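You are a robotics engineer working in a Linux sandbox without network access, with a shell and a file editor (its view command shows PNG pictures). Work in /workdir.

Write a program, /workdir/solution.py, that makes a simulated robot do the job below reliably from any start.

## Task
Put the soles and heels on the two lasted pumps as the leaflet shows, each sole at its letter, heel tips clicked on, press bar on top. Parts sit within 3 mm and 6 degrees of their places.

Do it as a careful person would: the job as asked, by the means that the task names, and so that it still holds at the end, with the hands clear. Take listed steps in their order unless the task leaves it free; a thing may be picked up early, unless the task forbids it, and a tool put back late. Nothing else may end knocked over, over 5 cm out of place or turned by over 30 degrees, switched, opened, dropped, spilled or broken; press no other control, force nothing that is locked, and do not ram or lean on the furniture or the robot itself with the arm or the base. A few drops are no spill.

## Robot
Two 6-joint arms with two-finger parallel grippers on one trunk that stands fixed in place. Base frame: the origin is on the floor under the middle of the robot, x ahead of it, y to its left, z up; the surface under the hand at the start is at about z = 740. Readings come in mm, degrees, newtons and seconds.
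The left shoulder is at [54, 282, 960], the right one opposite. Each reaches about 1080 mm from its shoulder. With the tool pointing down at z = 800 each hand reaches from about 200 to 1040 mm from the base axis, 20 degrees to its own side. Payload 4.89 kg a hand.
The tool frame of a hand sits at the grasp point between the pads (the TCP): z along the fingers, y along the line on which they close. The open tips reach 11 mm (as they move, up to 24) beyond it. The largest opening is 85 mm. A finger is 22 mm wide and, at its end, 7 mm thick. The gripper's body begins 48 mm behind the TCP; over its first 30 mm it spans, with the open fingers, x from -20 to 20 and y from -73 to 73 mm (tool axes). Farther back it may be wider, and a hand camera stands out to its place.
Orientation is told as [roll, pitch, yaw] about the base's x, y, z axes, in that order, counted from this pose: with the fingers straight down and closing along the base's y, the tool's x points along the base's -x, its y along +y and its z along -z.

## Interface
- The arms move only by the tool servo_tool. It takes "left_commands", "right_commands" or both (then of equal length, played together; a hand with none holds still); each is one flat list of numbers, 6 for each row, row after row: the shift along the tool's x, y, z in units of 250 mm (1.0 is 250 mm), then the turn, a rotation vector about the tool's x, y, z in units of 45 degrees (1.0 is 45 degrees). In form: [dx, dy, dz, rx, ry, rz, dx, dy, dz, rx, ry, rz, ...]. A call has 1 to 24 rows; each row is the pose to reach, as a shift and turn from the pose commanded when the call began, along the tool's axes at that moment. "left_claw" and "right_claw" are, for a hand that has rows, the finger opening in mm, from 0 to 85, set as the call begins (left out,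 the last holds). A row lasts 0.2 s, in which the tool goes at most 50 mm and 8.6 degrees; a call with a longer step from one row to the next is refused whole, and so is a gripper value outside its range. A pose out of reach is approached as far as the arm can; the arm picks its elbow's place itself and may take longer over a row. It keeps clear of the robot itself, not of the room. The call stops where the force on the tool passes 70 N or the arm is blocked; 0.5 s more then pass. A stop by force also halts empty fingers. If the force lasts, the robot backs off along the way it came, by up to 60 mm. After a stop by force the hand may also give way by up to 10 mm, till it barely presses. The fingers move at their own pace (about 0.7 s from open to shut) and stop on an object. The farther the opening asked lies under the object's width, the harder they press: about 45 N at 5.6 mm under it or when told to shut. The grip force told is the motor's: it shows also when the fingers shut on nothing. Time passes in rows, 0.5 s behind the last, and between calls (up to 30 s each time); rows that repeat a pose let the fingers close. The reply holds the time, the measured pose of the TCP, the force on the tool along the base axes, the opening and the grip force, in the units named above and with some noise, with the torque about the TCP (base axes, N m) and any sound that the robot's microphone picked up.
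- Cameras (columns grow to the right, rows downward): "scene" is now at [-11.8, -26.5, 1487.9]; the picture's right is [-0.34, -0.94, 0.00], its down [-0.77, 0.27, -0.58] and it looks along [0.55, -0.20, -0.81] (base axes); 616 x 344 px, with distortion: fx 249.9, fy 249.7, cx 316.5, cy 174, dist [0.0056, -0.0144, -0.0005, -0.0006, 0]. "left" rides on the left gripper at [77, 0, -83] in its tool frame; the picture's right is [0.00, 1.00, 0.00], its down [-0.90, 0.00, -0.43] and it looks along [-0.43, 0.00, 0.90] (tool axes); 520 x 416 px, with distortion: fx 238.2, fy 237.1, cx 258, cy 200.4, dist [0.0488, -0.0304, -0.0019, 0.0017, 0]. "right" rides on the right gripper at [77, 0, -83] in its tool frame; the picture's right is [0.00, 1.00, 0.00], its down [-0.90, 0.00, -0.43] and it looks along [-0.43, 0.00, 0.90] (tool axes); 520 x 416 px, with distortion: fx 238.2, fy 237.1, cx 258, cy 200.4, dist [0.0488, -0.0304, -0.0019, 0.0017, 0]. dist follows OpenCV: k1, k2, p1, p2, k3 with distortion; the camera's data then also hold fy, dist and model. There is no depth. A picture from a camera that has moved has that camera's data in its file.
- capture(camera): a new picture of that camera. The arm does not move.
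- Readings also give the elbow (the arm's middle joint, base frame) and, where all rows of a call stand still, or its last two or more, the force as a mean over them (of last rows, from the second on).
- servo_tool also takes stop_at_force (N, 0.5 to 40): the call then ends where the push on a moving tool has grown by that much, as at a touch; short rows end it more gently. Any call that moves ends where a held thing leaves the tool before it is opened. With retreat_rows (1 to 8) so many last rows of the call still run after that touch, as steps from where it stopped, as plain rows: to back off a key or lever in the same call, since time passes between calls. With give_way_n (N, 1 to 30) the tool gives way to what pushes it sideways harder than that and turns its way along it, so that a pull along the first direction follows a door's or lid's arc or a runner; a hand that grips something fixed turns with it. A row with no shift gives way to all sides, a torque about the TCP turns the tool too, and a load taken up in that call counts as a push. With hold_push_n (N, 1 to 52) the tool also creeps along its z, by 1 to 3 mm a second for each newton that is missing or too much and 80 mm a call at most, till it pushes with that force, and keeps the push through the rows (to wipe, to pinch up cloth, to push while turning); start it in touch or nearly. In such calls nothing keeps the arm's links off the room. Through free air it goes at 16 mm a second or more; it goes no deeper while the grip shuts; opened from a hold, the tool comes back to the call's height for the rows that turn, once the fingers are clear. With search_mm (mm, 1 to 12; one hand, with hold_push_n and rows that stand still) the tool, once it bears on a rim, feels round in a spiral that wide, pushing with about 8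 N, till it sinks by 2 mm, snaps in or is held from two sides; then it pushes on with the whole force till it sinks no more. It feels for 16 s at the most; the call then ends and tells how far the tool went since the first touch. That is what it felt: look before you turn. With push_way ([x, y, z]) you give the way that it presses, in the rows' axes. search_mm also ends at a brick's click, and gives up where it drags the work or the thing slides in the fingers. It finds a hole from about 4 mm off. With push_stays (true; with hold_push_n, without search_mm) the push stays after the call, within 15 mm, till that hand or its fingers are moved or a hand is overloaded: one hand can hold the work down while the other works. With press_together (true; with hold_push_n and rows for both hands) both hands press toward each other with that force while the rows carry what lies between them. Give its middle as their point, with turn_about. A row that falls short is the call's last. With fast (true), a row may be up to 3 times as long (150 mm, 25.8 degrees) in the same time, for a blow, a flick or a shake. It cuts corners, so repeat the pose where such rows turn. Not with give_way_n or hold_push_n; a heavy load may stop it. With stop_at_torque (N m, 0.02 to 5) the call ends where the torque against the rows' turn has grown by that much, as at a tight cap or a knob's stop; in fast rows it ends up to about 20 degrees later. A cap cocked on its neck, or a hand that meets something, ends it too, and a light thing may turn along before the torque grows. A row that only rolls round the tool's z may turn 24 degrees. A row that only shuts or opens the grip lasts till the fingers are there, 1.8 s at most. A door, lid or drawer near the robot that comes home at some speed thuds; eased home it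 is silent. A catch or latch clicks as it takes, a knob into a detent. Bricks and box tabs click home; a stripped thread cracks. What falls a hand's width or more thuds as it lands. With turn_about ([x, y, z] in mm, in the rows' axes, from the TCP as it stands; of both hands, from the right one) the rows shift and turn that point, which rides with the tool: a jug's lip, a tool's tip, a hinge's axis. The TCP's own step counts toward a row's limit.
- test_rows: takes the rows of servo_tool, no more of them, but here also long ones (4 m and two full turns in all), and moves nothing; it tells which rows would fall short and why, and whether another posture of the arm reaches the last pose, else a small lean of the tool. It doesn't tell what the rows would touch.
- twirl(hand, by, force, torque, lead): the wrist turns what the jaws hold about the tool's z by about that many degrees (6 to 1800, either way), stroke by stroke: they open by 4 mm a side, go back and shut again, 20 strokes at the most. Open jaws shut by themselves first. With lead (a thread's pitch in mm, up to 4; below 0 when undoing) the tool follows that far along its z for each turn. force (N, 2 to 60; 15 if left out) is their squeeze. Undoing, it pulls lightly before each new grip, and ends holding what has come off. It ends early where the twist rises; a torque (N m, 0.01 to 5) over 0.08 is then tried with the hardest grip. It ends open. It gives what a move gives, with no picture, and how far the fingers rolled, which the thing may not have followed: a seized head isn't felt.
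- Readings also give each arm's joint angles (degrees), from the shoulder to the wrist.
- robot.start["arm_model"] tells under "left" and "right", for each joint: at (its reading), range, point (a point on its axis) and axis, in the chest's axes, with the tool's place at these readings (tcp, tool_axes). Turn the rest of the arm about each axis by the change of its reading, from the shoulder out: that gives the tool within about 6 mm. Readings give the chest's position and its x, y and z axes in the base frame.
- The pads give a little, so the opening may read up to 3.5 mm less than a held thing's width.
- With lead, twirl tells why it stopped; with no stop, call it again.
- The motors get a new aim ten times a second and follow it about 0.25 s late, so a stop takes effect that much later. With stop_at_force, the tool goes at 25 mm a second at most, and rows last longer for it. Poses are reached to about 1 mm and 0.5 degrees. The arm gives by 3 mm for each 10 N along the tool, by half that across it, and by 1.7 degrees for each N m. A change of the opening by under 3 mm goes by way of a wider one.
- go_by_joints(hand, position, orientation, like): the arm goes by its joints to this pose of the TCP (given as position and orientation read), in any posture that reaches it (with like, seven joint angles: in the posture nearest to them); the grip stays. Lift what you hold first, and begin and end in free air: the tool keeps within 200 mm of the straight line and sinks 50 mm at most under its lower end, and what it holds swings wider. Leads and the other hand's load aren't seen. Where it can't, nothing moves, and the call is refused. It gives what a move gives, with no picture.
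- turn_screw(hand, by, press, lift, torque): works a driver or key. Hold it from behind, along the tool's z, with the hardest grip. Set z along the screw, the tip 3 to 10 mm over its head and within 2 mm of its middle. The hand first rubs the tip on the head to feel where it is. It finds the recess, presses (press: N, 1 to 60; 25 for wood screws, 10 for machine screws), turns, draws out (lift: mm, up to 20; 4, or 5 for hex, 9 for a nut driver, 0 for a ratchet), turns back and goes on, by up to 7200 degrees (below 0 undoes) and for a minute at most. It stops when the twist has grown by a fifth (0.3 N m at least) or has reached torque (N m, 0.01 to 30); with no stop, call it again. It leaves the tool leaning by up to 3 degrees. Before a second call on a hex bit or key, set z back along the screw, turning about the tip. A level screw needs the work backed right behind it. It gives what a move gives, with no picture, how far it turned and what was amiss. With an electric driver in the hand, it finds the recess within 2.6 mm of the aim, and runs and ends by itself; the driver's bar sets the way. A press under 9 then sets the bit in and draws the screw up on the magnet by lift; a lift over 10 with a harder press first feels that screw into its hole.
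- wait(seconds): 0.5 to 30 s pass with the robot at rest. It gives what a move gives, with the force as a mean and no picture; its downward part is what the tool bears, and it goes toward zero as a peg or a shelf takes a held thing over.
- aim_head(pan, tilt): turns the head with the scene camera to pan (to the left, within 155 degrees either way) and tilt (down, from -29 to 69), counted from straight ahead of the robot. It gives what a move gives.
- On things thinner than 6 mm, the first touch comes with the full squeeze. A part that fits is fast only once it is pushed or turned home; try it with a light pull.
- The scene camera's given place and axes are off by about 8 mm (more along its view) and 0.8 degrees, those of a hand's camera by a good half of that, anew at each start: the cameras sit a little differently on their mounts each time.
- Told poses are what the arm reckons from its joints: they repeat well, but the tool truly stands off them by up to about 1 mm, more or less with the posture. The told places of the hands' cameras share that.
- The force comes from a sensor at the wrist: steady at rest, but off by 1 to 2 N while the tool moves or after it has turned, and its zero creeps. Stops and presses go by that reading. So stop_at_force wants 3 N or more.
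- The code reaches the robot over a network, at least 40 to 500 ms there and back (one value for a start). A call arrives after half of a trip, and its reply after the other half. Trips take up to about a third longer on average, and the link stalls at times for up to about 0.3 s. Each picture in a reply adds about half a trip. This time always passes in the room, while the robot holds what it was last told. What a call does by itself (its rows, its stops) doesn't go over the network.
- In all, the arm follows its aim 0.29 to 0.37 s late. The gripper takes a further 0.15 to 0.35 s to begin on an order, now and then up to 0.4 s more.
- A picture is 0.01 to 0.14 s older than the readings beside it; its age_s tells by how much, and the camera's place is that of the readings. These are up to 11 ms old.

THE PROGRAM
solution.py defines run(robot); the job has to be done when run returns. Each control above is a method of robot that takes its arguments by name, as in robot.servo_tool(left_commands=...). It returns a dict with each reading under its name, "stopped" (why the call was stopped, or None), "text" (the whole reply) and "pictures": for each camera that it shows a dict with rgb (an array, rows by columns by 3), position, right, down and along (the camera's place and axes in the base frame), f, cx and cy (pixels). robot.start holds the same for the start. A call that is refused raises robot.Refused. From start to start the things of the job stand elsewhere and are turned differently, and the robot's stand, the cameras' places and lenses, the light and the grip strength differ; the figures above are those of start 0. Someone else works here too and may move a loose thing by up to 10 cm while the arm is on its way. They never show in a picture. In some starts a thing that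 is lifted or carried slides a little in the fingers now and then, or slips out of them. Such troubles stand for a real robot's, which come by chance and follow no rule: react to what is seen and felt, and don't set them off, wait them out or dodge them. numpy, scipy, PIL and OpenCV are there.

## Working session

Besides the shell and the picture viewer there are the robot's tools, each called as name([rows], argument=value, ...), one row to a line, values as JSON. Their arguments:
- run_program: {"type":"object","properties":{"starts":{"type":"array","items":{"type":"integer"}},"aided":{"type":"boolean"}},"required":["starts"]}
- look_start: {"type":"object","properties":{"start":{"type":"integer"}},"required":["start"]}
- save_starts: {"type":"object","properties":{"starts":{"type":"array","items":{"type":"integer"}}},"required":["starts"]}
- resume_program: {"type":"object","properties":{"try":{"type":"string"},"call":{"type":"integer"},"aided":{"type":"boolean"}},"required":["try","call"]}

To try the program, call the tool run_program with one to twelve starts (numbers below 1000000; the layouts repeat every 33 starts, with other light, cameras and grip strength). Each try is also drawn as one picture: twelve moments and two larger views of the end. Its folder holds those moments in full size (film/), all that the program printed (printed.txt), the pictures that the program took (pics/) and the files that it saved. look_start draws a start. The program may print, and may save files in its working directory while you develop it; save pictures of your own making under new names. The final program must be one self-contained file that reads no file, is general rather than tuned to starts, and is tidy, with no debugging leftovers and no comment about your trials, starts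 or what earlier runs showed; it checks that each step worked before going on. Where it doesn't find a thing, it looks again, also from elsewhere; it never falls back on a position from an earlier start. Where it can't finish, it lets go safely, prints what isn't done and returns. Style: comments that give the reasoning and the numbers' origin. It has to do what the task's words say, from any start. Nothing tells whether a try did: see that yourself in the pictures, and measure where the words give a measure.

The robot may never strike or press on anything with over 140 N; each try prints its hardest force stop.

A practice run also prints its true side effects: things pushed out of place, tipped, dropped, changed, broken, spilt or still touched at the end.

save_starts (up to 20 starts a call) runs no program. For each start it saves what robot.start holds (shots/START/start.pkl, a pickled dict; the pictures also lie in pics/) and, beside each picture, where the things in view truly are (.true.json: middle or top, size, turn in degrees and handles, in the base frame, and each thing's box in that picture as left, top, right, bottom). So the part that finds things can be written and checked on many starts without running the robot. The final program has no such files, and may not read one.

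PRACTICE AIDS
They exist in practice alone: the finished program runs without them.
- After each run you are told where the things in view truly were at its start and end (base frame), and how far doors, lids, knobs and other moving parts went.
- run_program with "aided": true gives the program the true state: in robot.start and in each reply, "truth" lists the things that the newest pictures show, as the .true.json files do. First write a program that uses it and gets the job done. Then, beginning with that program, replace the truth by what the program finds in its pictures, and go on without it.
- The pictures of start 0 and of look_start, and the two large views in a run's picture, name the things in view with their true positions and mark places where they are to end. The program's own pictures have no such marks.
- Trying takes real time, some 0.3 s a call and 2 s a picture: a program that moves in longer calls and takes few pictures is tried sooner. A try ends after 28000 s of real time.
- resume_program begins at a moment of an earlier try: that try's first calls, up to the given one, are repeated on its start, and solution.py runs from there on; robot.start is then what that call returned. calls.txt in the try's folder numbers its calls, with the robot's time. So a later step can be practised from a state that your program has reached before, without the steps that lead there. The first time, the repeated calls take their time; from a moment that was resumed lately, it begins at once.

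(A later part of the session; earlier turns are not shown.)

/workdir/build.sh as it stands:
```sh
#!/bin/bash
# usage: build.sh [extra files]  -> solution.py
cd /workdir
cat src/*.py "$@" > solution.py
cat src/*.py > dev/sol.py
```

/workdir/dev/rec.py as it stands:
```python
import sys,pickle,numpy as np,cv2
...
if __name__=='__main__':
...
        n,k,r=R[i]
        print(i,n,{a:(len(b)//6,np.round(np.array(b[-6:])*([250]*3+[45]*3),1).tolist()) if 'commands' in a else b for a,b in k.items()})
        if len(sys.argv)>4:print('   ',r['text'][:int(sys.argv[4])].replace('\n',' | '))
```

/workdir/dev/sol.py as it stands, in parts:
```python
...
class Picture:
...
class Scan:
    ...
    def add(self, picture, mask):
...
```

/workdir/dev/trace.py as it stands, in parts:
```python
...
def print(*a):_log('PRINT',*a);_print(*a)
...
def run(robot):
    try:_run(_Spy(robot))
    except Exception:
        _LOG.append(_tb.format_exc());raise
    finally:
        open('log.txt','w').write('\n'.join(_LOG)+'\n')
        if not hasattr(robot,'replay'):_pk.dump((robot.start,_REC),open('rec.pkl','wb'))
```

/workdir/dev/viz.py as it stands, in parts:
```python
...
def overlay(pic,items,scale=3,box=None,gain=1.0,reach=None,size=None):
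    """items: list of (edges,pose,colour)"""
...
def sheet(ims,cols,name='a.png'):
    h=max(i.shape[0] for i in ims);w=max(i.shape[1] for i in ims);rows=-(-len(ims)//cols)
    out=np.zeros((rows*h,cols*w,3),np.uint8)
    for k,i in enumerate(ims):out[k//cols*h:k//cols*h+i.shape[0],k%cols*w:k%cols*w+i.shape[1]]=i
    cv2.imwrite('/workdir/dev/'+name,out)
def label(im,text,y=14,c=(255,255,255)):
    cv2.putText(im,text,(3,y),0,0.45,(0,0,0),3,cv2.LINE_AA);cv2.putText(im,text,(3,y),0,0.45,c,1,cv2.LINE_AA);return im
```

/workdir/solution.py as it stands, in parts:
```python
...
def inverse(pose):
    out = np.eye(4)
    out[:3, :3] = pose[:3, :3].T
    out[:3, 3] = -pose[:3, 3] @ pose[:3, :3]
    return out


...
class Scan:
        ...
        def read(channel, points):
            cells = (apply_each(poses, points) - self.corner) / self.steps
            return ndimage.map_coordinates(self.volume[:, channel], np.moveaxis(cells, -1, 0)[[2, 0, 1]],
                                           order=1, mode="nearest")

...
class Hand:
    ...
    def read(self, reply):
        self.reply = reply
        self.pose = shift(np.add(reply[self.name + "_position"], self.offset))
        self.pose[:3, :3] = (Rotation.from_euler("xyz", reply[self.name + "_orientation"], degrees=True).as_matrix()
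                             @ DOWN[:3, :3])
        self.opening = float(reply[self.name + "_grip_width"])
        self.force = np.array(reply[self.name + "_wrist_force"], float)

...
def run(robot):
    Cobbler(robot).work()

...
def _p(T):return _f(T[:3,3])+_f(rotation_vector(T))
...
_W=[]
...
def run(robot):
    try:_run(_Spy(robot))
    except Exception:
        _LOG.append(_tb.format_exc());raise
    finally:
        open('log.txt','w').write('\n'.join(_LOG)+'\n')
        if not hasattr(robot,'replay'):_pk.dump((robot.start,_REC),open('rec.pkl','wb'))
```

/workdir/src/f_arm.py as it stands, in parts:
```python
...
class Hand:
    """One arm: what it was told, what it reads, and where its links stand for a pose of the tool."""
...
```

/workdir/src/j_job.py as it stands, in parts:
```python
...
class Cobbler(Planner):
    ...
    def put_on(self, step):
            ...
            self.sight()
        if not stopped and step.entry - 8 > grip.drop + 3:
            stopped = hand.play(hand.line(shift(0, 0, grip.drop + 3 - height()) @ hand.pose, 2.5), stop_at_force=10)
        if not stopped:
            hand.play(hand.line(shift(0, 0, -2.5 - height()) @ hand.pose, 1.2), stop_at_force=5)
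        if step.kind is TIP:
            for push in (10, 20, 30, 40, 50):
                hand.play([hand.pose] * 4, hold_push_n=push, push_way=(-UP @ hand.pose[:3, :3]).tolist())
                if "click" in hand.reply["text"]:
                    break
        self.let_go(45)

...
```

```bash
cd /workdir && grep -v "stop_at_f=6" runs/014_start36/log.txt | cut -c1-190 | sed 's/stopped in row \([0-9]*\) ([a-z]* hand): the force on the tool changed*/r\1/' | grep -v "sight 0.[89]" | sed -n '3,200p' | grep -v "claw" ; python3 dev/rec.py 014_start36 258 262
```

```text
51 STEP steel shank on pump L 27
55  close r steel shank 0.96(433 -73 753)h170 t21
55  pick r c6.8 tip(10.0 0.0 -3.0) z(0.00 0.00 -1.00) x(-1.0 0.0 0.0) w14/30 drop 6.0 out(0 0 8)
61   sight 0.76/1 (0.2 -0.1 -0.2)(-0.2 0.2 0.5) 
67    play r 10  stop_at_f=7  off(-0.7 -0.2 -0.1) F(-0.5 -0.1 -0.2) w 14.1 part(-0.6 -0.3 35.9)(-0.1 -0.1 -0.0)
69    play r 12  stop_at_f=10  off(0.2 0.6 0.2) F(-3.8 -1.0 1.1) w 14.1 part(-0.9 0.2 9.2)(-0.1 0.9 -0.0)
70    play r 10  stop_at_f=5 STOP r6 off(0.0 0.0 9.8) F(-0.7 -0.2 0.4) w 14.1 part(-0.8 0.2 7.3)(-0.1 0.7 -0.0)
77  inspect (-0.3 0.1 2.6)(0.8 -0.7 -0.2) 0.87
77 STEP steel shank on pump R 33
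81  close r steel shank 0.91(669 -556 762)h-178 t7
81  pick r c7.9 tip(10.0 0.0 -3.0) z(0.00 0.00 -1.00) x(-1.0 0.0 0.0) w14/30 drop 6.0 out(0 0 8)
94    play r 10  stop_at_f=7  off(-0.1 0.0 -0.2) F(0.0 0.3 -0.5) w 14.1 part(-0.1 -0.1 35.8)(-0.2 0.0 0.1)
96    play r 12  stop_at_f=10  off(-0.4 0.1 0.3) F(0.1 -0.5 -0.3) w 14.1 part(-1.2 -0.1 9.3)(-0.2 1.1 0.2)
97    play r 10  stop_at_f=5 STOP r5 off(0.0 -0.1 9.8) F(0.0 0.5 0.8) w 14.1 part(-1.2 -0.2 7.3)(-0.2 1.1 0.2)
104  inspect (-0.3 0.0 2.1)(-1.4 -1.3 -0.5) 0.8
104 STEP cork filler on pump L 36
108  close r cork filler 0.85(697 59 754)h1 t1
108  pick r c4.1 tip(0.0 0.0 -0.3) z(0.00 0.00 -1.00) x(-0.0 -1.0 0.0) w46/62 drop 3.0 out(0 0 8)
120    play r 8  stop_at_f=7 STOP r6 off(0.2 -0.3 6.9) F(-0.2 -0.3 0.4) w 45.9 part(0.4 -0.3 4.9)(0.1 -0.5 0.3)
127  inspect (1.0 -1.4 3.0)(-3.2 -0.6 0.4) 0.94
127 STEP cork filler on pump R 38
131  close r cork filler 0.87(702 -498 755)h0 t1
131  pick r c4.1 tip(0.0 0.0 -0.3) z(0.00 0.00 -1.00) x(-0.0 -1.0 0.0) w46/62 drop 3.0 out(0 0 8)
143    play r 8  stop_at_f=7 STOP r7 off(0.3 0.4 6.1) F(-0.1 -0.3 0.4) w 45.9 part(0.5 0.5 4.1)(0.2 -0.4 -0.3)
150  inspect (0.2 -0.1 1.0)(0.1 0.9 -0.1) 0.89
150 STEP left outsole on pump L 40
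154  close r left outsole 0.83(647 -19 774)h2 t0
154  pick r c0.4 tip(50.2 -0.2 3.8) z(0.31 0.00 -0.95) x(-1.0 0.0 -0.3) w45/61 drop 0.0 out(0 0 8)
166    play r 10  stop_at_f=7  off(-0.1 -0.0 -0.4) F(-0.3 0.2 -0.1) w 45.9 part(-0.1 -0.2 32.7)(-0.1 0.2 0.1)
168    play r 12  stop_at_f=10  off(0.5 0.1 0.0) F(-0.1 0.1 -0.6) w 45.9 part(0.4 -0.1 3.0)(0.1 0.1 0.2)
169    play r 5  stop_at_f=5 STOP r5 off(0.3 -0.0 2.9) F(0.7 0.0 0.9) w 45.9 part(0.8 -0.1 0.3)(0.1 -0.1 0.2)
176  inspect (0.1 -0.3 0.6)(-2.4 -0.5 -0.4) 0.9
176 STEP right outsole on pump R 42
180  close r right outsole 0.92(650 -422 775)h1 t0
180  pick r c0.9 tip(50.2 -0.2 3.8) z(0.31 0.00 -0.95) x(-1.0 0.0 -0.3) w45/61 drop 1.0 out(0 0 8)
192    play r 10  stop_at_f=7  off(0.4 0.3 0.0) F(0.0 0.2 -0.6) w 45.9 part(0.5 0.4 32.9)(0.2 -0.2 -0.0)
194    play r 12  stop_at_f=10  off(0.2 0.1 0.7) F(0.2 0.2 -0.4) w 45.9 part(0.6 0.5 4.7)(0.2 -0.2 -0.1)
195    play r 6  stop_at_f=5 STOP r6 off(0.2 0.0 2.6) F(0.6 -0.3 0.3) w 45.9 part(0.8 0.5 0.1)(0.2 -0.2 -0.1)
202  inspect (0.1 -0.2 -0.4)(-0.0 -0.1 -0.1) 0.92
202 STEP grip pad on pump L 45
206  close r grip pad 0.94(775 61 755)h1 t1
206  pick r c2.1 tip(0.0 0.0 1.7) z(0.00 0.00 -1.00) x(-0.0 -1.0 0.0) w46/62 drop 1.0 out(0 0 8)
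212   sight 0.63/6 (0.7 2.0 -1.7)(-0.2 -1.0 0.7) 
218    play r 8  stop_at_f=7  off(-0.1 -0.4 2.7) F(-1.3 0.2 6.5) w 45.9 part(-0.2 -0.5 0.7)(-0.3 0.2 0.1)
219    play r 3  stop_at_f=5 STOP r3 off(0.0 0.1 3.1) F(0.2 -0.2 0.6) w 45.9 part(-0.1 -0.4 0.6)(-0.2 0.1 0.1)
226  inspect (-0.9 -1.1 5.0)(-5.0 -0.9 0.0) 0.91
226 STEP grip pad on pump R 47
230  close r grip pad 0.87(780 -497 755)h1 t2
230  pick r c2.1 tip(0.0 0.0 1.7) z(0.00 0.00 -1.00) x(-0.0 -1.0 0.0) w46/62 drop 1.0 out(0 0 8)
236   sight 0.70/1 (1.1 -0.6 0.5)(1.9 -1.9 1.9) 
238   sight 0.67/1 (-0.1 -0.1 0.2)(0.4 -0.8 -0.3) 
240   sight 0.63/1 (0.0 -0.2 0.2)(0.1 -0.2 -0.2) 
242    play r 8  stop_at_f=7 STOP r8 off(-0.1 0.0 4.4) F(-0.1 -0.1 1.2) w 45.9 part(0.1 0.0 2.4)(0.1 -0.4 0.0)
249  inspect (0.4 -0.3 0.9)(4.5 7.2 -0.8) 0.78
249 STEP heel block on pump L 48
252 PRINT heel block on pump L: the right hand did not get there: it fell short
255 PRINT heel block on pump L: the right hand did not get there: it fell short
258 PRINT heel block on pump L: the right hand did not get there: it fell short
261 PRINT heel block on pump L: the right hand did not get there: it fell short
261 STEP heel block on pump R 50
265  close r heel block 0.87(481 -587 751)h75 t10
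265  pick r c0.8 tip(3.7 0.0 3.4) z(-0.17 0.00 -0.98) x(-1.0 0.0 0.2) w51/67 drop 0.0 out(0 0 8)
271   sight 0.66/1 (1.0 0.0 -0.6)(-0.3 -0.9 -0.1) 
273   sight 0.78/1 (0.6 0.1 -0.9)(0.2 -0.7 0.1) 
275   sight 0.77/1 (0.1 0.0 -0.2)(-0.0 -0.2 0.0) 
277    play r 10  stop_at_f=7  off(0.7 0.4 0.2) F(4.2 -0.1 1.4) w 50.1 part(0.8 0.4 29.2)(-0.0 -0.2 -0.0)
278   sight 0.79/1 (-0.1 -0.0 0.1)(-0.1 0.2 -0.0) 
279    play r 11  stop_at_f=10  off(0.0 0.0 0.4) F(3.3 -0.2 0.4) w 50.1 part(0.6 0.4 3.4)(-0.1 0.0 -0.1)
280    play r 5  stop_at_f=5  off(0.1 -0.3 -0.2) F(3.1 0.5 1.4) w 50.1 part(0.8 0.2 -2.7)(0.0 -0.1 -0.1)
287  inspect (-0.8 -0.4 -0.3)(-0.4 0.6 -0.3) 0.78
287 STEP heel trim on pump L 51
291  close r heel trim 0.87(603 135 756)h1 t1
291  pick r c0.1 tip(8.0 0.0 -0.5) z(0.00 0.00 -1.00) x(-1.0 0.0 0.0) w45/61 drop 0.0 out(0 0 8)
303    play r 9  stop_at_f=7  off(0.3 -0.5 0.5) F(0.7 -0.2 -0.5) w 45.6 part(0.2 -0.3 13.6)(0.3 0.2 -0.3)
305    play r 5  stop_at_f=10  off(-0.2 0.2 -0.2) F(0.3 -0.6 0.1) w 45.6 part(0.2 -0.1 2.8)(0.1 0.8 -0.3)
306    play r 5  stop_at_f=5  off(0.2 -0.2 -0.1) F(0.1 0.3 -0.3) w 45.6 part(0.4 -0.3 -2.6)(0.1 0.8 -0.3)
313  inspect (-0.3 -1.3 -2.0)(-10.8 1.8 0.4) 0.48
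313 STEP heel trim on pump R 52
317  close r heel trim 0.85(611 -577 755)h1 t0
317  pick r c3.9 tip(-0.3 -4.3 1.4) z(-0.00 -0.17 -0.98) x(-0.0 -1.0 0.2) w50/66 drop 1.0 out(0 0 8)
329    play r 9  stop_at_f=7  off(0.1 0.2 0.6) F(-0.3 0.5 0.0) w 49.5 part(0.2 0.1 13.6)(-0.3 -0.2 -0.3)
331    play r 4  stop_at_f=10  off(0.1 0.1 -0.9) F(0.1 -0.3 -0.1) w 49.5 part(0.3 -0.0 3.1)(-0.4 -0.3 -0.5)
332    play r 5  stop_at_f=5  off(0.3 0.0 1.7) F(-0.8 -0.5 3.9) w 49.5 part(0.5 0.1 -0.8)(-0.1 -0.1 -0.5)
339  inspect (0.3 0.0 -1.1)(-0.3 -0.5 0.6) 0.83
339 STEP heel lift on pump L 53
344  close l heel lift 0.97(766 226 745)h-44 t1
344  pick l c0.0 tip(8.0 0.0 1.5) z(0.00 0.00 -1.00) x(-1.0 0.0 0.0) w45/61 drop 0.0 out(0 0 8)
356    play l 10  stop_at_f=7  off(0.3 -0.1 -0.2) F(-1.3 0.9 0.2) w 44.1 part(0.5 -0.2 8.8)(-0.1 -0.2 0.5)
358    play l 3  stop_at_f=10  off(-0.1 0.0 0.3) F(0.0 -0.3 -0.3) w 44.1 part(0.4 -0.2 3.3)(-0.1 -0.4 0.4)
359    play l 5  stop_at_f=5  off(0.1 -0.2 -0.4) F(0.1 0.3 -0.1) w 44.1 part(0.5 -0.4 -2.9)(-0.1 -0.4 0.4)
366  inspect (0.4 0.7 0.8)(3.0 -3.6 -0.2) 0.39
366 STEP heel lift on pump R 54
371  close r heel lift 0.97(691 -662 747)h68 t1
371  pick r c3.2 tip(-0.4 0.0 8.6) z(-0.64 0.00 -0.77) x(-0.8 0.0 0.6) w45/61 drop 0.0 out(0 0 8)
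383    play r 9  stop_at_f=7  off(0.0 0.1 0.2) F(0.1 -0.2 -0.1) w 44.1 part(-0.0 0.1 9.3)(-0.1 0.2 0.1)
385    play r 3  stop_at_f=10  off(-0.1 0.0 0.2) F(-0.3 -0.2 -0.5) w 44.1 part(-0.2 0.1 3.2)(0.1 0.3 0.1)
386    play r 5  stop_at_f=5 STOP r5 off(0.3 0.0 3.1) F(0.0 -0.1 1.2) w 44.1 part(0.1 0.1 0.5)(0.1 0.2 0.1)
393  inspect (-0.2 0.2 -0.9)(0.3 1.1 0.2) 0.95
393 STEP heel tip on pump L 55
398  close l heel tip 0.94(771 138 757)h1 t1
398  pick l c0.0 tip(8.0 0.0 1.5) z(0.00 0.00 -1.00) x(-1.0 0.0 0.0) w42/58 drop 0.0 out(0 0 8)
410    play l 9  stop_at_f=7  off(-0.3 -0.2 1.7) F(0.1 4.2 4.6) w 42.0 part(-0.4 0.1 -0.3)(0.6 0.2 -0.2) heard=snap
411    play l 2  stop_at_f=5 STOP r2  off(0.0 0.1 2.2) F(-0.5 0.0 0.8) w 42.0 part(-0.3 0.1 -0.3)(0.5 0.1 -0.3)
412    play l 4  hold_push=10  off(0.0 0.1 0.0) F(-2.1 3.5 10.1) w 42.0 part(-0.3 0.2 -0.3)(0.3 0.1 -0.4)
413    play l 4  hold_push=20  off(0.0 0.0 0.0) F(-4.0 5.7 19.6) w 42.0 part(-0.3 0.1 -0.3)(0.2 0.0 -0.4)
414    play l 4  hold_push=30  off(-0.1 0.2 -1.0) F(-6.5 7.8 29.3) w 42.0 part(-0.3 0.3 -1.3)(0.1 -0.3 -0.2)
415    play l 4  hold_push=40  off(1.0 -0.1 -7.5) F(-3.4 7.7 31.1) w 42.0 part(0.8 0.1 -8.9)(-0.0 -0.5 -0.2)
416    play l 4  hold_push=50  off(0.8 0.2 -10.3) F(-4.3 9.2 42.9) w 42.0 part(1.7 0.1 -19.2)(-0.5 -0.6 -0.2)
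423  inspect (0.3 0.2 0.3)(1.1 1.2 -1.2) 0.9
423 STEP heel tip on pump R 56
428  close r heel tip 0.87(779 -575 758)h1 t1
428  pick r c3.3 tip(-0.3 -4.3 3.4) z(-0.00 -0.17 -0.98) x(-0.0 -1.0 0.2) w47/63 drop 0.0 out(0 0 8)
436   sight 0.71/1 (0.1 -0.0 0.3)(0.5 0.2 0.1) 
438   sight 0.64/1 (0.0 -0.1 0.1)(-0.0 0.1 0.1) 
440    play r 9  stop_at_f=7  off(-0.2 0.7 0.8) F(-0.1 1.3 2.8) w 46.5 part(-0.2 0.7 -1.2)(0.0 0.1 0.0) heard=snap
441    play r 2  stop_at_f=5  off(0.0 0.0 1.3) F(-0.2 -0.3 4.7) w 46.5 part(-0.2 0.7 -1.2)(0.0 0.1 0.1)
442    play r 4  hold_push=10  off(0.0 0.1 0.0) F(-1.8 -0.4 9.9) w 46.5 part(-0.2 0.7 -1.2)(-0.1 0.1 0.2)
443    play r 4  hold_push=20  off(-0.1 0.0 -0.1) F(-5.0 -1.6 21.0) w 46.5 part(-0.2 0.7 -1.3)(-0.2 -0.1 0.2)
444    play r 4  hold_push=30  off(-0.1 0.0 -3.7) F(-3.6 0.3 21.2) w 46.8 part(-0.3 0.6 -5.0)(-0.3 -0.2 0.2)
445    play r 4  hold_push=40  off(0.6 -0.3 -9.8) F(-5.1 -1.4 23.7) w 48.9 part(0.2 0.4 -14.8)(-0.2 -0.0 0.1)
446    play r 4  hold_push=50  off(0.3 0.6 -6.1) F(-6.5 -0.4 44.5) w 50.1 part(0.2 1.0 -20.9)(-0.1 0.8 0.0)
453  inspect (-0.1 0.1 0.6)(0.1 1.4 -0.4) 0.75
453 STEP press bar 57
457  close r press bar 0.91(402 -326 744)h-75 t0
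457  pick r c0.0 tip(0.0 0.0 1.5) z(0.00 0.00 -1.00) x(-1.0 0.0 0.0) w24/40 drop 0.0 out(0 0 8)
470    play r 9  stop_at_f=7  off(-0.2 0.2 0.2) F(0.7 -0.5 -4.8) w 24.0 part(0.2 0.1 18.2)(-0.2 -0.0 -0.0)
472    play r 7  stop_at_f=10  off(-0.2 0.0 -0.4) F(-0.1 0.4 -3.9) w 24.0 part(0.2 0.3 2.6)(-0.4 -0.1 0.1)
473    play r 5  stop_at_f=5 STOP r5 off(0.2 0.2 2.5) F(0.1 0.3 -2.0) w 24.0 part(0.3 0.1 -0.0)(-0.4 0.0 0.0)
480  inspect (-0.4 -0.0 0.5)(-0.2 -1.0 -0.0) 0.79Traceback (most recent call last):
  File "/workdir/dev/rec.py", line 5, in <module>
    s,R=load(sys.argv[1])
        ~~~~^^^^^^^^^^^^^
  File "/workdir/dev/rec.py", line 3, in load
    s,R=pickle.load(open(f'runs/{d}/rec.pkl','rb'));return s,R
                    ~~~~^^^^^^^^^^^^^^^^^^^^^^^^^^
FileNotFoundError: [Errno 2] No such file or directory: 'runs/014_start36/rec.pkl'
```

```bash
cd /workdir && sed -i "s/if not hasattr(robot,'replay'):/if 'replay' not in type(robot).__dict__:/" dev/trace.py && sed -i 's/if "click" in hand.reply\["text"\]:/if True:/' src/j_job.py && ./build.sh dev/trace.py
```

```text
(no output)
```

run_program(starts=[36], aided=true)

```text
start 36: the program ran to its end; ended at 899 s after 504 calls; force stops 0; side effects: none; picture: runs/015_start36/film.png
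truly, at the start (base frame, mm): steel shank middle [434.0, -73.0, 752.0], turned 80.0 degrees; cork filler middle [697.0, 59.0, 755.0], turned -88.0 degrees; left outsole middle [648.0, -19.0, 774.0], turned -88.0 degrees; grip pad middle [775.0, 61.0, 756.0], turned -88.0 degrees; heel block middle [353.0, 154.0, 748.0], turned -148.0 degrees; heel trim middle [602.0, 135.0, 756.0], turned -88.0 degrees; heel lift middle [766.0, 227.0, 746.0], turned -134.0 degrees; steel shank middle [669.0, -556.0, 761.0], turned 92.0 degrees; cork filler middle [702.0, -498.0, 755.0], turned -89.0 degrees; right outsole middle [650.0, -422.0, 774.0], turned -89.0 degrees; grip pad middle [780.0, -497.0, 756.0], turned -89.0 degrees; heel block middle [481.0, -588.0, 752.0], turned -15.0 degrees; heel trim middle [611.0, -578.0, 756.0], turned -89.0 degrees; heel lift middle [691.0, -663.0, 746.0], turned -22.0 degrees; press bar middle [402.0, -326.0, 758.0], turned -75.0 degrees; heel tip middle [770.0, 139.0, 758.0], turned -88.0 degrees
truly, at the end (base frame, mm): left outsole middle [681.0, -157.0, 855.0], turned -90.0 degrees; grip pad middle [750.0, -160.0, 878.0], turned -90.0 degrees; heel block middle [353.0, 154.0, 748.0], turned -148.0 degrees; heel trim middle [586.0, -164.0, 840.0], turned -90.0 degrees; heel lift middle [586.0, -165.0, 848.0], turned -90.0 degrees; right outsole middle [682.0, -283.0, 855.0], turned -90.0 degrees; grip pad middle [749.0, -282.0, 876.0], turned -91.0 degrees; heel block middle [404.0, -138.0, 748.0], turned 157.0 degrees; heel trim middle [586.0, -276.0, 840.0], turned -89.0 degrees; heel lift middle [587.0, -276.0, 848.0], turned -91.0 degrees; press bar middle [750.0, -221.0, 898.0], turned 90.0 degrees; heel tip middle [587.0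, -164.0, 874.0], turned -90.0 degrees; heel tip middle [587.0, -276.0, 873.0], turned -91.0 degrees; black polish tin middle [513.0, 385.0, 751.0], turned -90.0 degrees; brown polish tin middle [513.0, 300.0, 751.0], turned -90.0 degrees
cork filler on pump L: the cork filler doesn't go on
cork filler on pump L: the fingers can't get at the cork filler
heel block on pump L: the right hand did not get there: it fell short
heel block on pump L: the right hand did not get there: it fell short
heel block on pump L: the right hand did not get there: it fell short
heel block on pump L: the right hand did not get there: it fell short
```

```bash
cd /workdir && cat > dev/lg.sh <<'E'
#!/bin/bash
# lg.sh run from to : log lines by call number
awk -v a=$2 -v b=$3 '$1>=a && $1<=b' /workdir/runs/$1/log.txt | sed 's/stopped in row \([0-9]*\) ([a-z]* hand): the force on the tool changed*/r\1/; s/  */ /g' | cut -c1-${4:-170}
E
chmod +x dev/lg.sh; grep -n "STEP\|inspect\|PRINT" runs/015_start36/log.txt | cut -d: -f2 | cut -c1-80| head -34; dev/lg.sh 015_start36 104 135; ls runs/015_start36; ls runs/015_start36/pics | head -12
```

```text
51 STEP steel shank on pump L 31
77  inspect (-0.4 -0.1 1.7)(-0.5 -0.1 -0.6) 0.88
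77 STEP steel shank on pump R 36
104  inspect (-0.4 0.1 1.6)(-1.3 -0.5 -0.7) 0.81
104 STEP cork filler on pump L 39
128 PRINT cork filler on pump L
138 PRINT cork filler on pump L
161  inspect (0.2 0.1 0.5)(-1.5 1.9 -0.5) 0.92
161 STEP cork filler on pump R 44
185  inspect (0.6 -0.1 0.5)(-0.6 2.1 -1.0) 0.91
185 STEP left outsole on pump L 45
211  inspect (-0.7 0.6 -1.0)(0.3 -0.1 0.1) 0.93
211 STEP right outsole on pump R 49
237  inspect (0.0 0.6 -0.9)(-0.0 -0.0 -0.5) 0.91
237 STEP grip pad on pump L 52
261  inspect (-0.7 -1.3 3.6)(2.6 -0.7 0.3) 0.86
261 STEP grip pad on pump R 54
288  inspect (0.7 -0.4 1.4)(1.9 5.4 -0.1) 0.72
288 STEP heel block on pump L 56
291 PRINT heel block on pump L
292 PRINT heel block on pump L
293 PRINT heel block on pump L
294 PRINT heel block on pump L
294 STEP heel block on pump R 57
318  inspect (-0.7 0.3 0.4)(-2.0 -2.5 -2.3) 0.21
318 STEP heel trim on pump L 58
344  inspect (0.5 -1.0 -0.6)(-2.3 5.6 3.2) 0.32
344 STEP heel trim on pump R 59
370  inspect (0.4 0.1 -6.1)(-1.8 3.8 1.1) 0.39
370 STEP heel lift on pump L 61
397  inspect (-1.0 -1.1 -4.7)(-6.0 6.2 -1.5) 0.41
397 STEP heel lift on pump R 63
424  inspect (0.5 -0.2 1.0)(-0.6 -3.3 -0.6) 0.33
424 STEP heel tip on pump L 64
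104 inspect (-0.4 0.1 1.6)(-1.3 -0.5 -0.7) 0.81
104 STEP cork filler on pump L 39
108 close r cork filler 0.82(697 59 754)h1 t2
108 pick r c4.1 tip(0.0 0.0 -0.3) z(0.00 0.00 -1.00) x(-0.0 -1.0 0.0) w46/62 drop 3.0 out(0 0 8)
110 play r 10 stop_at_f=6 off(0.4 -0.0 -0.5) F(-0.4 0.1 0.2) w 62.1 
111 play r 5 stop_at_f=6 off(0.4 -0.1 0.1) F(-0.1 -0.5 0.5) w 62.1 
112 play r 1 claw 36 off(0.0 0.0 0.1) F(-0.1 -0.2 0.2) w 46.5 
114 sight 0.88/1 (0.8 0.4 0.3)(0.1 -1.2 1.3) 
116 sight 0.78/1 (-0.4 0.4 -0.2)(-0.6 -0.7 -0.0) 
118 sight 0.87/1 (-0.1 -0.1 0.2)(0.8 -0.1 -0.4) 
120 play r 7 stop_at_f=7 STOP r6 off(-0.1 -0.2 7.4) F(-0.5 0.2 1.7) w 46.5 part(-0.1 -0.2 5.4)(0.1 0.0 0.0)
122 sight 0.91/1 (-0.1 -0.0 0.0)(0.2 -0.5 -0.1) 
124 play r 7 stop_at_f=7 STOP r6 off(0.3 0.3 7.5) F(-0.3 0.2 0.7) w 46.5 part(0.5 0.3 5.5)(-0.0 -0.5 -0.1)
126 sight 0.90/1 (0.0 -0.1 0.1)(0.4 -0.3 -0.0) 
128 play r 7 stop_at_f=7 STOP r5 off(-0.3 -0.7 7.7) F(0.1 0.1 1.5) w 46.5 part(-0.2 -0.7 5.7)(0.0 -0.2 -0.2)
128 PRINT cork filler on pump L: the cork filler doesn't go on
128 spot (420.0 60.0 741.1)(-0.0 -0.0 -100.0)
130 play r 7 stop_at_f=5 off(0.0 -0.4 0.4) F(0.1 0.0 -0.4) w 45.9 part(-330.3 217.3 -118.7)(-0.2 -0.1 -100.1)
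131 play r 5 stop_at_f=5 off(0.1 0.4 0.9) F(-0.8 0.1 2.9) w 45.9 part(-330.2 218.2 -124.2)(0.2 0.2 -100.1)
132 play r 1 claw 54 off(0.2 -0.2 -1.2) F(-0.1 0.0 0.1) w 54.0 part(-330.0 218.0 -125.4)(0.2 0.2 -100.1)
calls.txt
film
film.png
log.txt
pics
printed.txt
rec.pkl
solution.py
000_left.json
000_left.png
000_right.json
000_right.png
000_scene.json
000_scene.png
004_right.json
004_right.png
007_right.json
007_right.png
009_right.json
009_right.png
```

```bash
cd /workdir && cat dev/viz.py && cat > dev/rec.py <<'E'
import sys,pickle,glob,os,numpy as np,cv2
from PIL import Image
def load(d):
    d=glob.glob(f'/workdir/runs/{d}*')[0]
    s,R=pickle.load(open(f'{d}/rec.pkl','rb'))
    files=sorted((f for f in glob.glob(d+'/pics/*.png') if not os.path.basename(f).startswith('000')),key=lambda f:int(os.path.basename(f).split('_')[0]))
    for n,k,r in R:
        for c,p in (r.get('pictures') or {}).items():
            p['file']=files.pop(0) if files else None
    return s,R
def rgb(r):
    for p in (r.get('pictures') or {}).values():
        if p.get('rgb') is None:p['rgb']=np.array(Image.open(p['file']).convert('RGB'))
    return r
def img(R,i):return list(rgb(R[i][2])['pictures'].values())[0]['rgb']
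if __name__=='__main__':
    s,R=load(sys.argv[1])
    for i in range(int(sys.argv[2]),min(int(sys.argv[3]),len(R))):
        n,k,r=R[i]
        print(i+1,n,{a:(len(b)//6,np.round(np.array(b[-6:])*([250]*3+[45]*3),1).tolist()) if 'commands' in a else b for a,b in k.items()})
        if len(sys.argv)>4:print('   ',' | '.join(l for l in r['text'].split('\n') if not l.startswith(('left_','chest','head','truth','t:'))if sys.argv[4]=='r')or' | '.join(l for l in r['text'].split('\n') if not l.startswith(('right_','chest','head','truth','t:'))))
E
python3 dev/rec.py 015 290 291 r; python3 - <<'E'
import sys;sys.path.insert(0,'/workdir/dev')
from rec import *
s,R=load('015')
for i in (76,103,160,184,210,236,260,287):
    print(i,R[i][0],[(t.get('name'),{k:v for k,v in t.items() if k not in('name','box','size')}) for t in R[i][2]['truth'] if t.get('middle',[0,0,0])[2]>800])
print(R[76][2]['truth'][0])
E
```

```text
import cv2,numpy as np
from sol import *
def overlay(pic,items,scale=3,box=None,gain=1.0,reach=None,size=None):
    """items: list of (edges,pose,colour)"""
    pts=[(pic.project(apply(T,e[:,0])),c) for e,T,c in items]
    if box is None:
        a=np.vstack([p for p,_ in pts]);box=np.r_[a.min(0)-12,a.max(0)+12]
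    box=np.array(box,float)
    if size:
        c=(box[:2]+box[2:])/2;scale=min(size[0]/(box[2]-box[0]),size[1]/(box[3]-box[1]));box=np.r_[c-np.array(size)/scale/2,c+np.array(size)/scale/2]
    M=np.array([[scale,0,-box[0]*scale],[0,scale,-box[1]*scale]])
    im=cv2.warpAffine(np.ascontiguousarray(pic.rgb[...,::-1]),M,size or (int((box[2]-box[0])*scale),int((box[3]-box[1])*scale)),flags=cv2.INTER_CUBIC)
    im=np.clip(im*float(gain),0,255).astype(np.uint8)
    for (e,T,c),(p,_) in zip(items,pts):
        if reach:
            f=pic.find_edges(e,T,reach);p=pic.project(apply(T,f[0]))
        for q in (p-box[:2])*scale:
            if np.abs(q).max()<5000:cv2.circle(im,(int(q[0]*16),int(q[1]*16)),14,c,-1,cv2.LINE_AA,4)
    return im
def sheet(ims,cols,name='a.png'):
    h=max(i.shape[0] for i in ims);w=max(i.shape[1] for i in ims);rows=-(-len(ims)//cols)
    out=np.zeros((rows*h,cols*w,3),np.uint8)
    for k,i in enumerate(ims):out[k//cols*h:k//cols*h+i.shape[0],k%cols*w:k%cols*w+i.shape[1]]=i
    cv2.imwrite('/workdir/dev/'+name,out)
def label(im,text,y=14,c=(255,255,255)):
    cv2.putText(im,text,(3,y),0,0.45,(0,0,0),3,cv2.LINE_AA);cv2.putText(im,text,(3,y),0,0.45,c,1,cv2.LINE_AA);return im
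291 servo_tool {'right_commands': (6, [-3.5, 34.5, 12.2, 32.5, 0.1, 11.4])}
    right_position: [305.4, 195.7, 811.1] | right_orientation: [15.1, 23.5, 155.3] | right_wrist_force: [-0.3, -1.6, 0.2] | right_ft_torque: [0.21, -0.06, 0.07] | right_grip_width: 85.2 | right_grasp_force: 0.0 | right_joint angles: [64.8, 44.4, 0.0, 78.1, 106.3, 112.7, -84.1] | right_elbow: [180.1, -148.0, 1264.1] | right hand out of reach, approached as far as the arm can: row 1 (row 1: the arm would meet the other arm; short by 4.0 mm and 3.0 degrees) | right joints allow a turn about the tool's z of: [260.0, -90.0]
76 capture []
103 capture []
160 capture []
184 capture []
210 capture []
236 capture []
260 capture []
287 capture []
{'name': 'steel shank', 'centre': [637.0, -164.0, 850.0], 'size': [14.0, 142.0, 36.0], 'yaw': -90.0, 'tilt': 0, 'foot_top_z': [832.0, 868.0]}
```

```bash
cd /workdir && python3 - <<'E'
import sys;sys.path.insert(0,'/workdir/dev')
from rec import *
s,R=load('015')
for i in (76,103,160,184,210,236,260,287):
    print(i,[(t['name'][-7:],t['centre'],t['yaw'],t['tilt'],t['foot_top_z']) for t in R[i][2]['truth'] if t['centre'][2]>800 and 'leaf' not in t['name']][-3:])
r=R[290][2];print(r['left_position'],r['left_joint angles'],r['left_elbow'])
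ims=[]
for i in (158,160,258,260,285,287):
    a=img(R,i);ims.append(cv2.resize(a[60:260,158:358,::-1],None,fx=2,fy=2,interpolation=cv2.INTER_CUBIC))
from viz import sheet
sheet(ims,3)
E
```

```text
76 [('l shank', [637.0, -164.0, 850.0], -90.0, 0, [832.0, 868.0])]
103 [('l shank', [637.0, -164.0, 850.0], -90.0, 0, [832.0, 868.0]), ('l shank', [637.0, -277.0, 850.0], -90.0, 0, [832.0, 868.0])]
160 [('l shank', [637.0, -164.0, 850.0], -90.0, 0, [832.0, 868.0]), (' filler', [750.0, -158.0, 869.0], -90.0, 0, [868.0, 871.0]), ('l shank', [637.0, -277.0, 850.0], -90.0, 0, [832.0, 868.0])]
184 [(' filler', [750.0, -158.0, 869.0], -90.0, 0, [868.0, 871.0]), ('l shank', [637.0, -277.0, 850.0], -90.0, 0, [832.0, 868.0]), (' filler', [751.0, -283.0, 869.0], -91.0, 0, [868.0, 871.0])]
210 [('outsole', [682.0, -157.0, 855.0], -90.0, 0, [835.0, 876.0]), ('l shank', [637.0, -277.0, 850.0], -90.0, 0, [832.0, 868.0]), (' filler', [751.0, -283.0, 869.0], -91.0, 0, [868.0, 871.0])]
236 [('l shank', [637.0, -277.0, 850.0], -90.0, 0, [832.0, 868.0]), (' filler', [751.0, -283.0, 869.0], -91.0, 0, [868.0, 871.0]), ('outsole', [682.0, -283.0, 856.0], -90.0, 0, [835.0, 876.0])]
260 [('l shank', [637.0, -277.0, 850.0], -90.0, 0, [832.0, 868.0]), (' filler', [751.0, -283.0, 869.0], -91.0, 0, [868.0, 871.0]), ('outsole', [682.0, -283.0, 856.0], -90.0, 0, [835.0, 876.0])]
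287 [(' filler', [751.0, -283.0, 869.0], -91.0, 0, [868.0, 871.0]), ('outsole', [682.0, -283.0, 855.0], -90.0, 0, [835.0, 876.0]), ('rip pad', [749.0, -282.0, 876.0], -91.0, 0, [874.0, 879.0])]
[380.0, 478.9, 1120.6] [-34.7, -27.3, 0.0, 113.7, 86.5, 90.1, -34.8] [-95.8, 303.1, 1338.0]
```

View /workdir/dev/a.png

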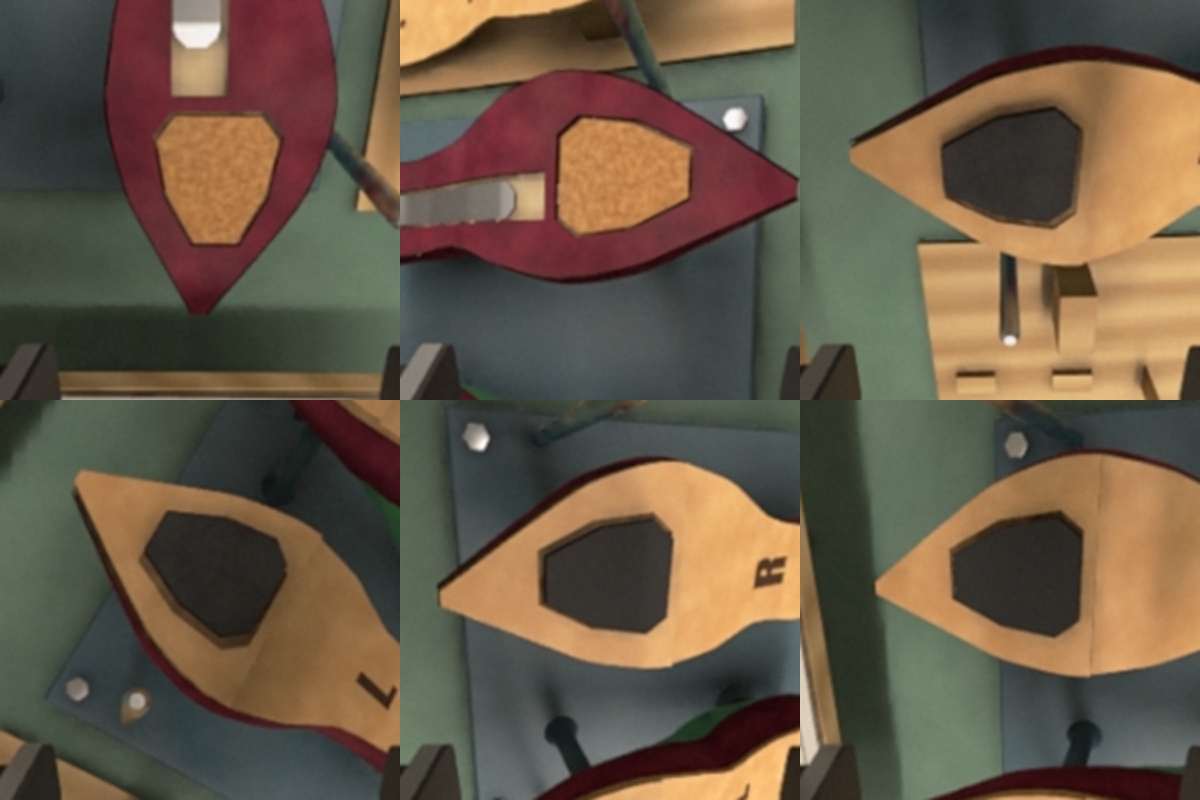

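```bash
cd /workdir && cat > dev/replay.py <<'E'
"""Replay a run with its own solution.py; collects events (name, call index, args...) for offline study."""
import sys,glob,types,pickle,os,copy,numpy as np
sys.path.insert(0,'/workdir/dev')
import rec
class Done(BaseException):pass
class Rep:
    replay=True
    class Refused(Exception):pass
    def __init__(s,d,stop=None):
        s.start,s.R=rec.load(d);s.i=0;s.stop=stop or len(s.R)
    def __getattr__(s,n):
        def f(**k):
            if s.i>=s.stop:raise Done()
            m,_,r=s.R[s.i];assert m==n,(s.i,m,n);s.i+=1
            return rec.rgb(r)
        return f
def replay(d,stop=None,hook=None,src=None):
    path=src or glob.glob(f'/workdir/runs/{d}*')[0]+'/solution.py'
    M=types.ModuleType('solrun');sys.modules['solrun']=M;exec(compile(open(path).read(),path,'exec'),M.__dict__)
    robot=Rep(d,stop)
    if hook:hook(M)
    os.chdir('/tmp')
    try:M.run(robot)
    except Done:pass
    os.chdir('/workdir')
    return M,M._W[0],robot
E
cat > dev/t.py <<'E'
from replay import *
from viz import overlay,sheet,label
EV=[]
def hook(M):
    f=M.fit
    def fit(kind,pose,pics,*a,**k):
        r=f(kind,pose,pics,*a,**k)
        if len(pics)==1:EV.append((len(M._REC),kind,pose,pics[0],r))
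        return r
    M.fit=fit
M,W,rb=replay('015',290,hook)
ims=[]
for n,kind,pose,pic,r in EV:
    if kind.name in('grip pad',):
        ims.append(label(overlay(pic,[(kind.edges,pose,(255,128,0)),(kind.edges,r[0],(0,255,0))],size=(320,260),reach=2,gain=1.5),f'{n} {r[1]:.2f} '+M._p(M.inverse(pose)@r[0])))
print(len(ims));sheet(ims[:12],4)
E
cd dev; OMP_NUM_THREADS=1 timeout 500 python3 t.py
```

```text
cork filler on pump L: the cork filler doesn't go on
cork filler on pump L: the fingers can't get at the cork filler
31
```

View /workdir/dev/a.png

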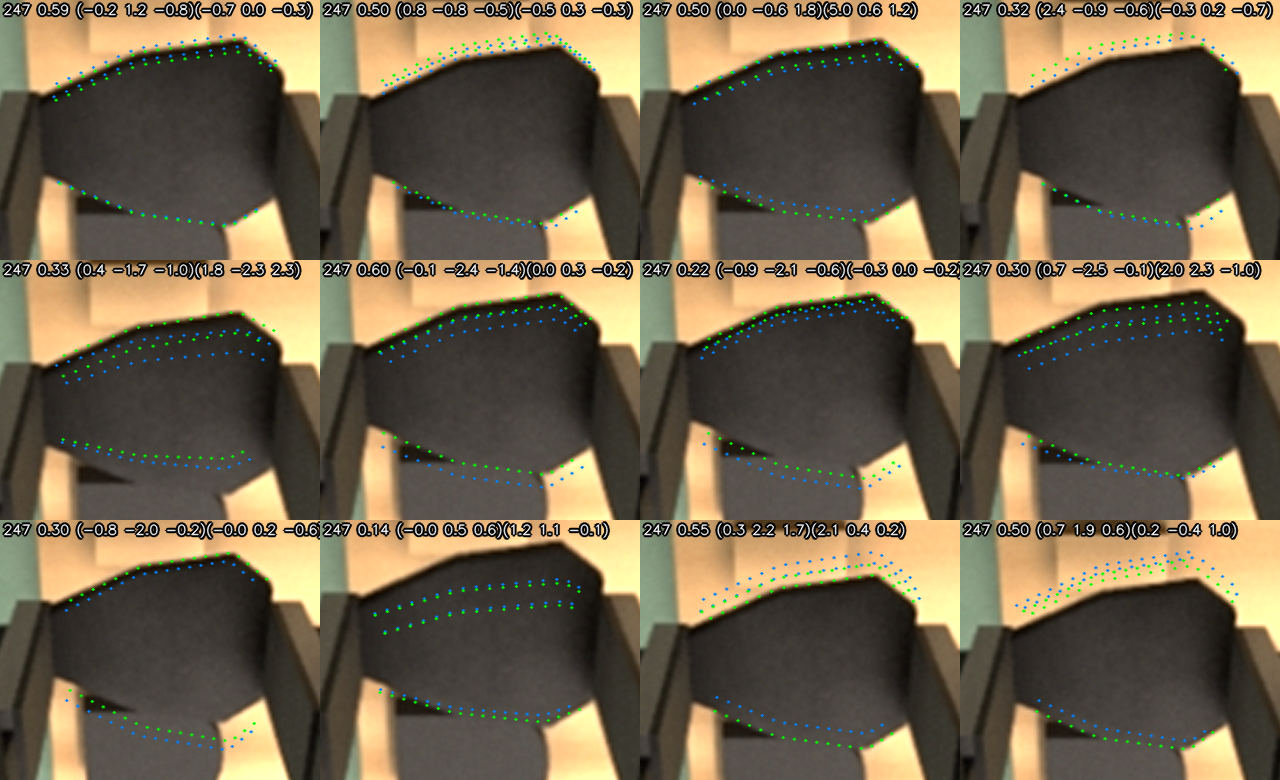

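```bash
cd /workdir && dev/lg.sh 015_start36 298 318 | grep -v "f=6"; dev/lg.sh 015_start36 438 447; dev/lg.sh 015_start36 465 473; python3 - <<'E'
import sys;sys.path.insert(0,'/workdir/dev')
from rec import *
s,R=load('015')
ks=set()
for i,(n,k,r) in enumerate(R):
    for a in r:
        if a not in ks and a not in s:ks.add(a);print(i+1,a,':',str(r[a])[:150])
    if 'heard' in r:print(i+1,r['heard'])
print({r['stopped'][20:] for n,k,r in R if r['stopped']}.pop())
E
```

```text
298 close r heel block 0.79(481 -587 752)h75 t8
298 pick r c0.2 tip(8.0 0.0 1.5) z(0.00 0.00 -1.00) x(-1.0 0.0 0.0) w51/67 drop 0.0 out(0 0 8)
302 play r 1 claw 41 off(-0.1 0.0 0.0) F(-0.3 0.3 0.1) w 50.1 
304 sight 0.76/1 (1.4 0.1 -1.5)(-0.7 -1.3 0.3) 
306 sight 0.81/1 (1.0 -0.0 -1.2)(-0.2 -0.9 -0.2) 
308 sight 0.80/1 (0.2 -0.0 -0.2)(-0.1 -0.3 -0.0) 
310 play r 10 stop_at_f=7 STOP r10 off(-0.1 -0.1 3.8) F(0.2 0.1 0.7) w 50.1 part(0.1 0.1 32.8)(0.4 -0.1 -0.0)
311 sight 0.80/1 (-0.0 -0.0 0.0)(-0.0 0.1 -0.1) 
312 play r 1 claw 59 off(-0.1 0.0 0.0) F(0.0 0.0 -0.1) w 59.1 part(-0.2 0.1 32.8)(0.3 0.3 -0.2)
318 inspect (-0.7 0.3 0.4)(-2.0 -2.5 -2.3) 0.21
318 STEP heel trim on pump L 58
439 sight 0.78/1 (-0.1 -0.1 0.1)(0.2 0.2 0.0) 
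441 play l 9 stop_at_f=7 off(0.2 -0.3 2.2) F(0.1 1.3 4.0) w 42.0 part(0.2 -0.4 0.2)(-0.1 0.1 -0.2)
442 play l 3 stop_at_f=5 STOP r3 off(-0.4 0.5 1.9) F(-0.2 0.1 -0.1) w 42.0 part(-0.2 0.2 -0.6)(-0.1 0.1 -0.3) heard=snap
443 play l 4 hold_push=10 off(0.0 0.0 -0.1) F(-4.0 5.6 9.5) w 42.0 part(-0.1 0.2 -0.8)(-0.0 -0.3 -0.1)
444 play l 1 claw 50 off(0.0 0.0 0.1) F(0.4 0.2 -0.7) w 50.4 part(-0.1 0.2 -0.7)(0.1 -0.3 -0.2)
465 sight 0.76/2 (-0.0 -0.6 0.2)(10.0 -1.0 1.9) 
467 play r 9 stop_at_f=7 off(-0.2 -0.2 1.5) F(0.0 -0.7 3.1) w 46.5 part(-0.1 -0.3 -0.5)(-0.1 -0.2 0.0)
468 play r 2 stop_at_f=5 off(0.4 -0.1 0.2) F(0.9 -2.0 4.5) w 46.5 part(0.3 -0.4 -2.3)(-0.1 -0.2 0.0)
469 play r 4 hold_push=10 off(0.3 0.0 -0.2) F(-1.5 -1.8 9.4) w 46.5 part(0.5 -0.4 -2.5)(-0.2 0.0 0.1)
470 play r 1 claw 55 off(0.0 0.0 0.3) F(0.1 -0.5 -0.1) w 54.3 part(0.6 -0.4 -2.2)(-0.2 -0.1 0.2)
1 left joints allow a turn about the tool's z of : [140.0, -210.0]
2 right joints allow a turn about the tool's z of : [270.0, -70.0]
3 taken : 
59 left_mean force : [0.37, 0.34, 0.6]
59 right_mean force : [-0.22, 0.23, 0.18]
70 stopped in row 4 (right hand) : the force on the tool changed by as much as was asked; the commanded pose now lies on the row's line, as far along as the tool got
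120 stopped in row 6 (right hand) : the force on the tool changed by as much as was asked; the commanded pose now lies on the row's line, as far along as the tool got
128 stopped in row 5 (right hand) : the force on the tool changed by as much as was asked; the commanded pose now lies on the row's line, as far along as the tool got
154 stopped in row 7 (right hand) : the force on the tool changed by as much as was asked; the commanded pose now lies on the row's line, as far along as the tool got
291 right hand out of reach, approached as far as the arm can : row 1 (row 1: the arm would meet the other arm; short by 4.0 mm and 3.0 degrees)
310 stopped in row 10 (right hand) : the force on the tool changed by as much as was asked; the commanded pose now lies on the row's line, as far along as the tool got
442 heard : snap
442 stopped in row 3 (left hand) : the force on the tool changed by as much as was asked; the commanded pose now lies on the row's line, as far along as the tool got
442 snap
ight hand): the force on the tool changed by as much as was asked; the commanded pose now lies on the row's line, as far along as the tool got
```

```bash
cd /workdir && cat > dev/ev.py <<'E'
"""events(run): replay and pickle the inputs of every first fit of sight / inspect / close look (plain data)."""
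from replay import *
def events(d):
    fn=f'/workdir/dev/ev_{d}.pkl'
    if not os.path.exists(fn):
        EV=[]
        def hook(M):
            look=M.Hand.look
            def lk(h):
                p=look(h);p.n=len(M._REC);p.hp=h.pose;return p
            M.Hand.look=lk
            f=M.fit
            def fit(kind,pose,pics,*a,**k):
                r=f(kind,pose,pics,*a,**k)
                who=sys._getframe(1).f_code.co_name
                EV.append(dict(n=len(M._REC),who=who,kind=kind.name,pose=pose,res=r,pics=[(p.n,p.hand.name,p.hp,p.opening) for p in pics]))
                return r
            M.fit=fit
        M,W,rb=replay(d,None,hook)
        pickle.dump((EV,W.jig_pose,{h.name:(h.mount_error,h.offset,h.greens) for h in W.hands}),open(fn,'wb'))
    import sol
    EV,jig,H=pickle.load(open(fn,'rb'));rb=Rep(d)
    hands={}
    for n,(m,o,g) in H.items():
        h=hands[n]=sol.Hand(rb,n);h.mount_error,h.offset,h.greens=m,o,g
    def pics(e):
        out=[]
        for n,name,hp,op in e['pics']:
            h=hands[name];h.pose,h.opening=hp,op
            p=sol.Picture(rec.rgb(rb.R[n-1][2])['pictures'][name],h);p.truth=rb.R[n-1][2].get('truth');out.append(p)
        return out
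    K={k.name:k for k in sol.STOCK}
    EV=[e for e in EV if e['kind'] in K]
    for e in EV:e['kind']=K[e['kind']]
    return EV,pics,jig
E
cat > dev/t.py <<'E'
from ev import *
from viz import *
EV,pics,jig=events('015')
ims=[];last=None;seen=set()
for e in EV:
    if e['who']!='sight' or e['n'] in seen:continue
    seen.add(e['n'])
    if e['n'] in(304,308,330,334,383,387,435,439,461,463,465,251):
        p=pics(e)[0];k=e['kind']
        ims.append(label(overlay(p,[(k.edges,e['pose'],(255,128,0)),(k.edges,e['res'][0],(0,255,0))],size=(320,280),reach=2,gain=1.6),f"{e['n']} {e['res'][1]:.2f}"))
sheet(ims[:12],4)
E
cd dev; OMP_NUM_THREADS=1 timeout 500 python3 t.py >/dev/null
```

```text
(no output)
```

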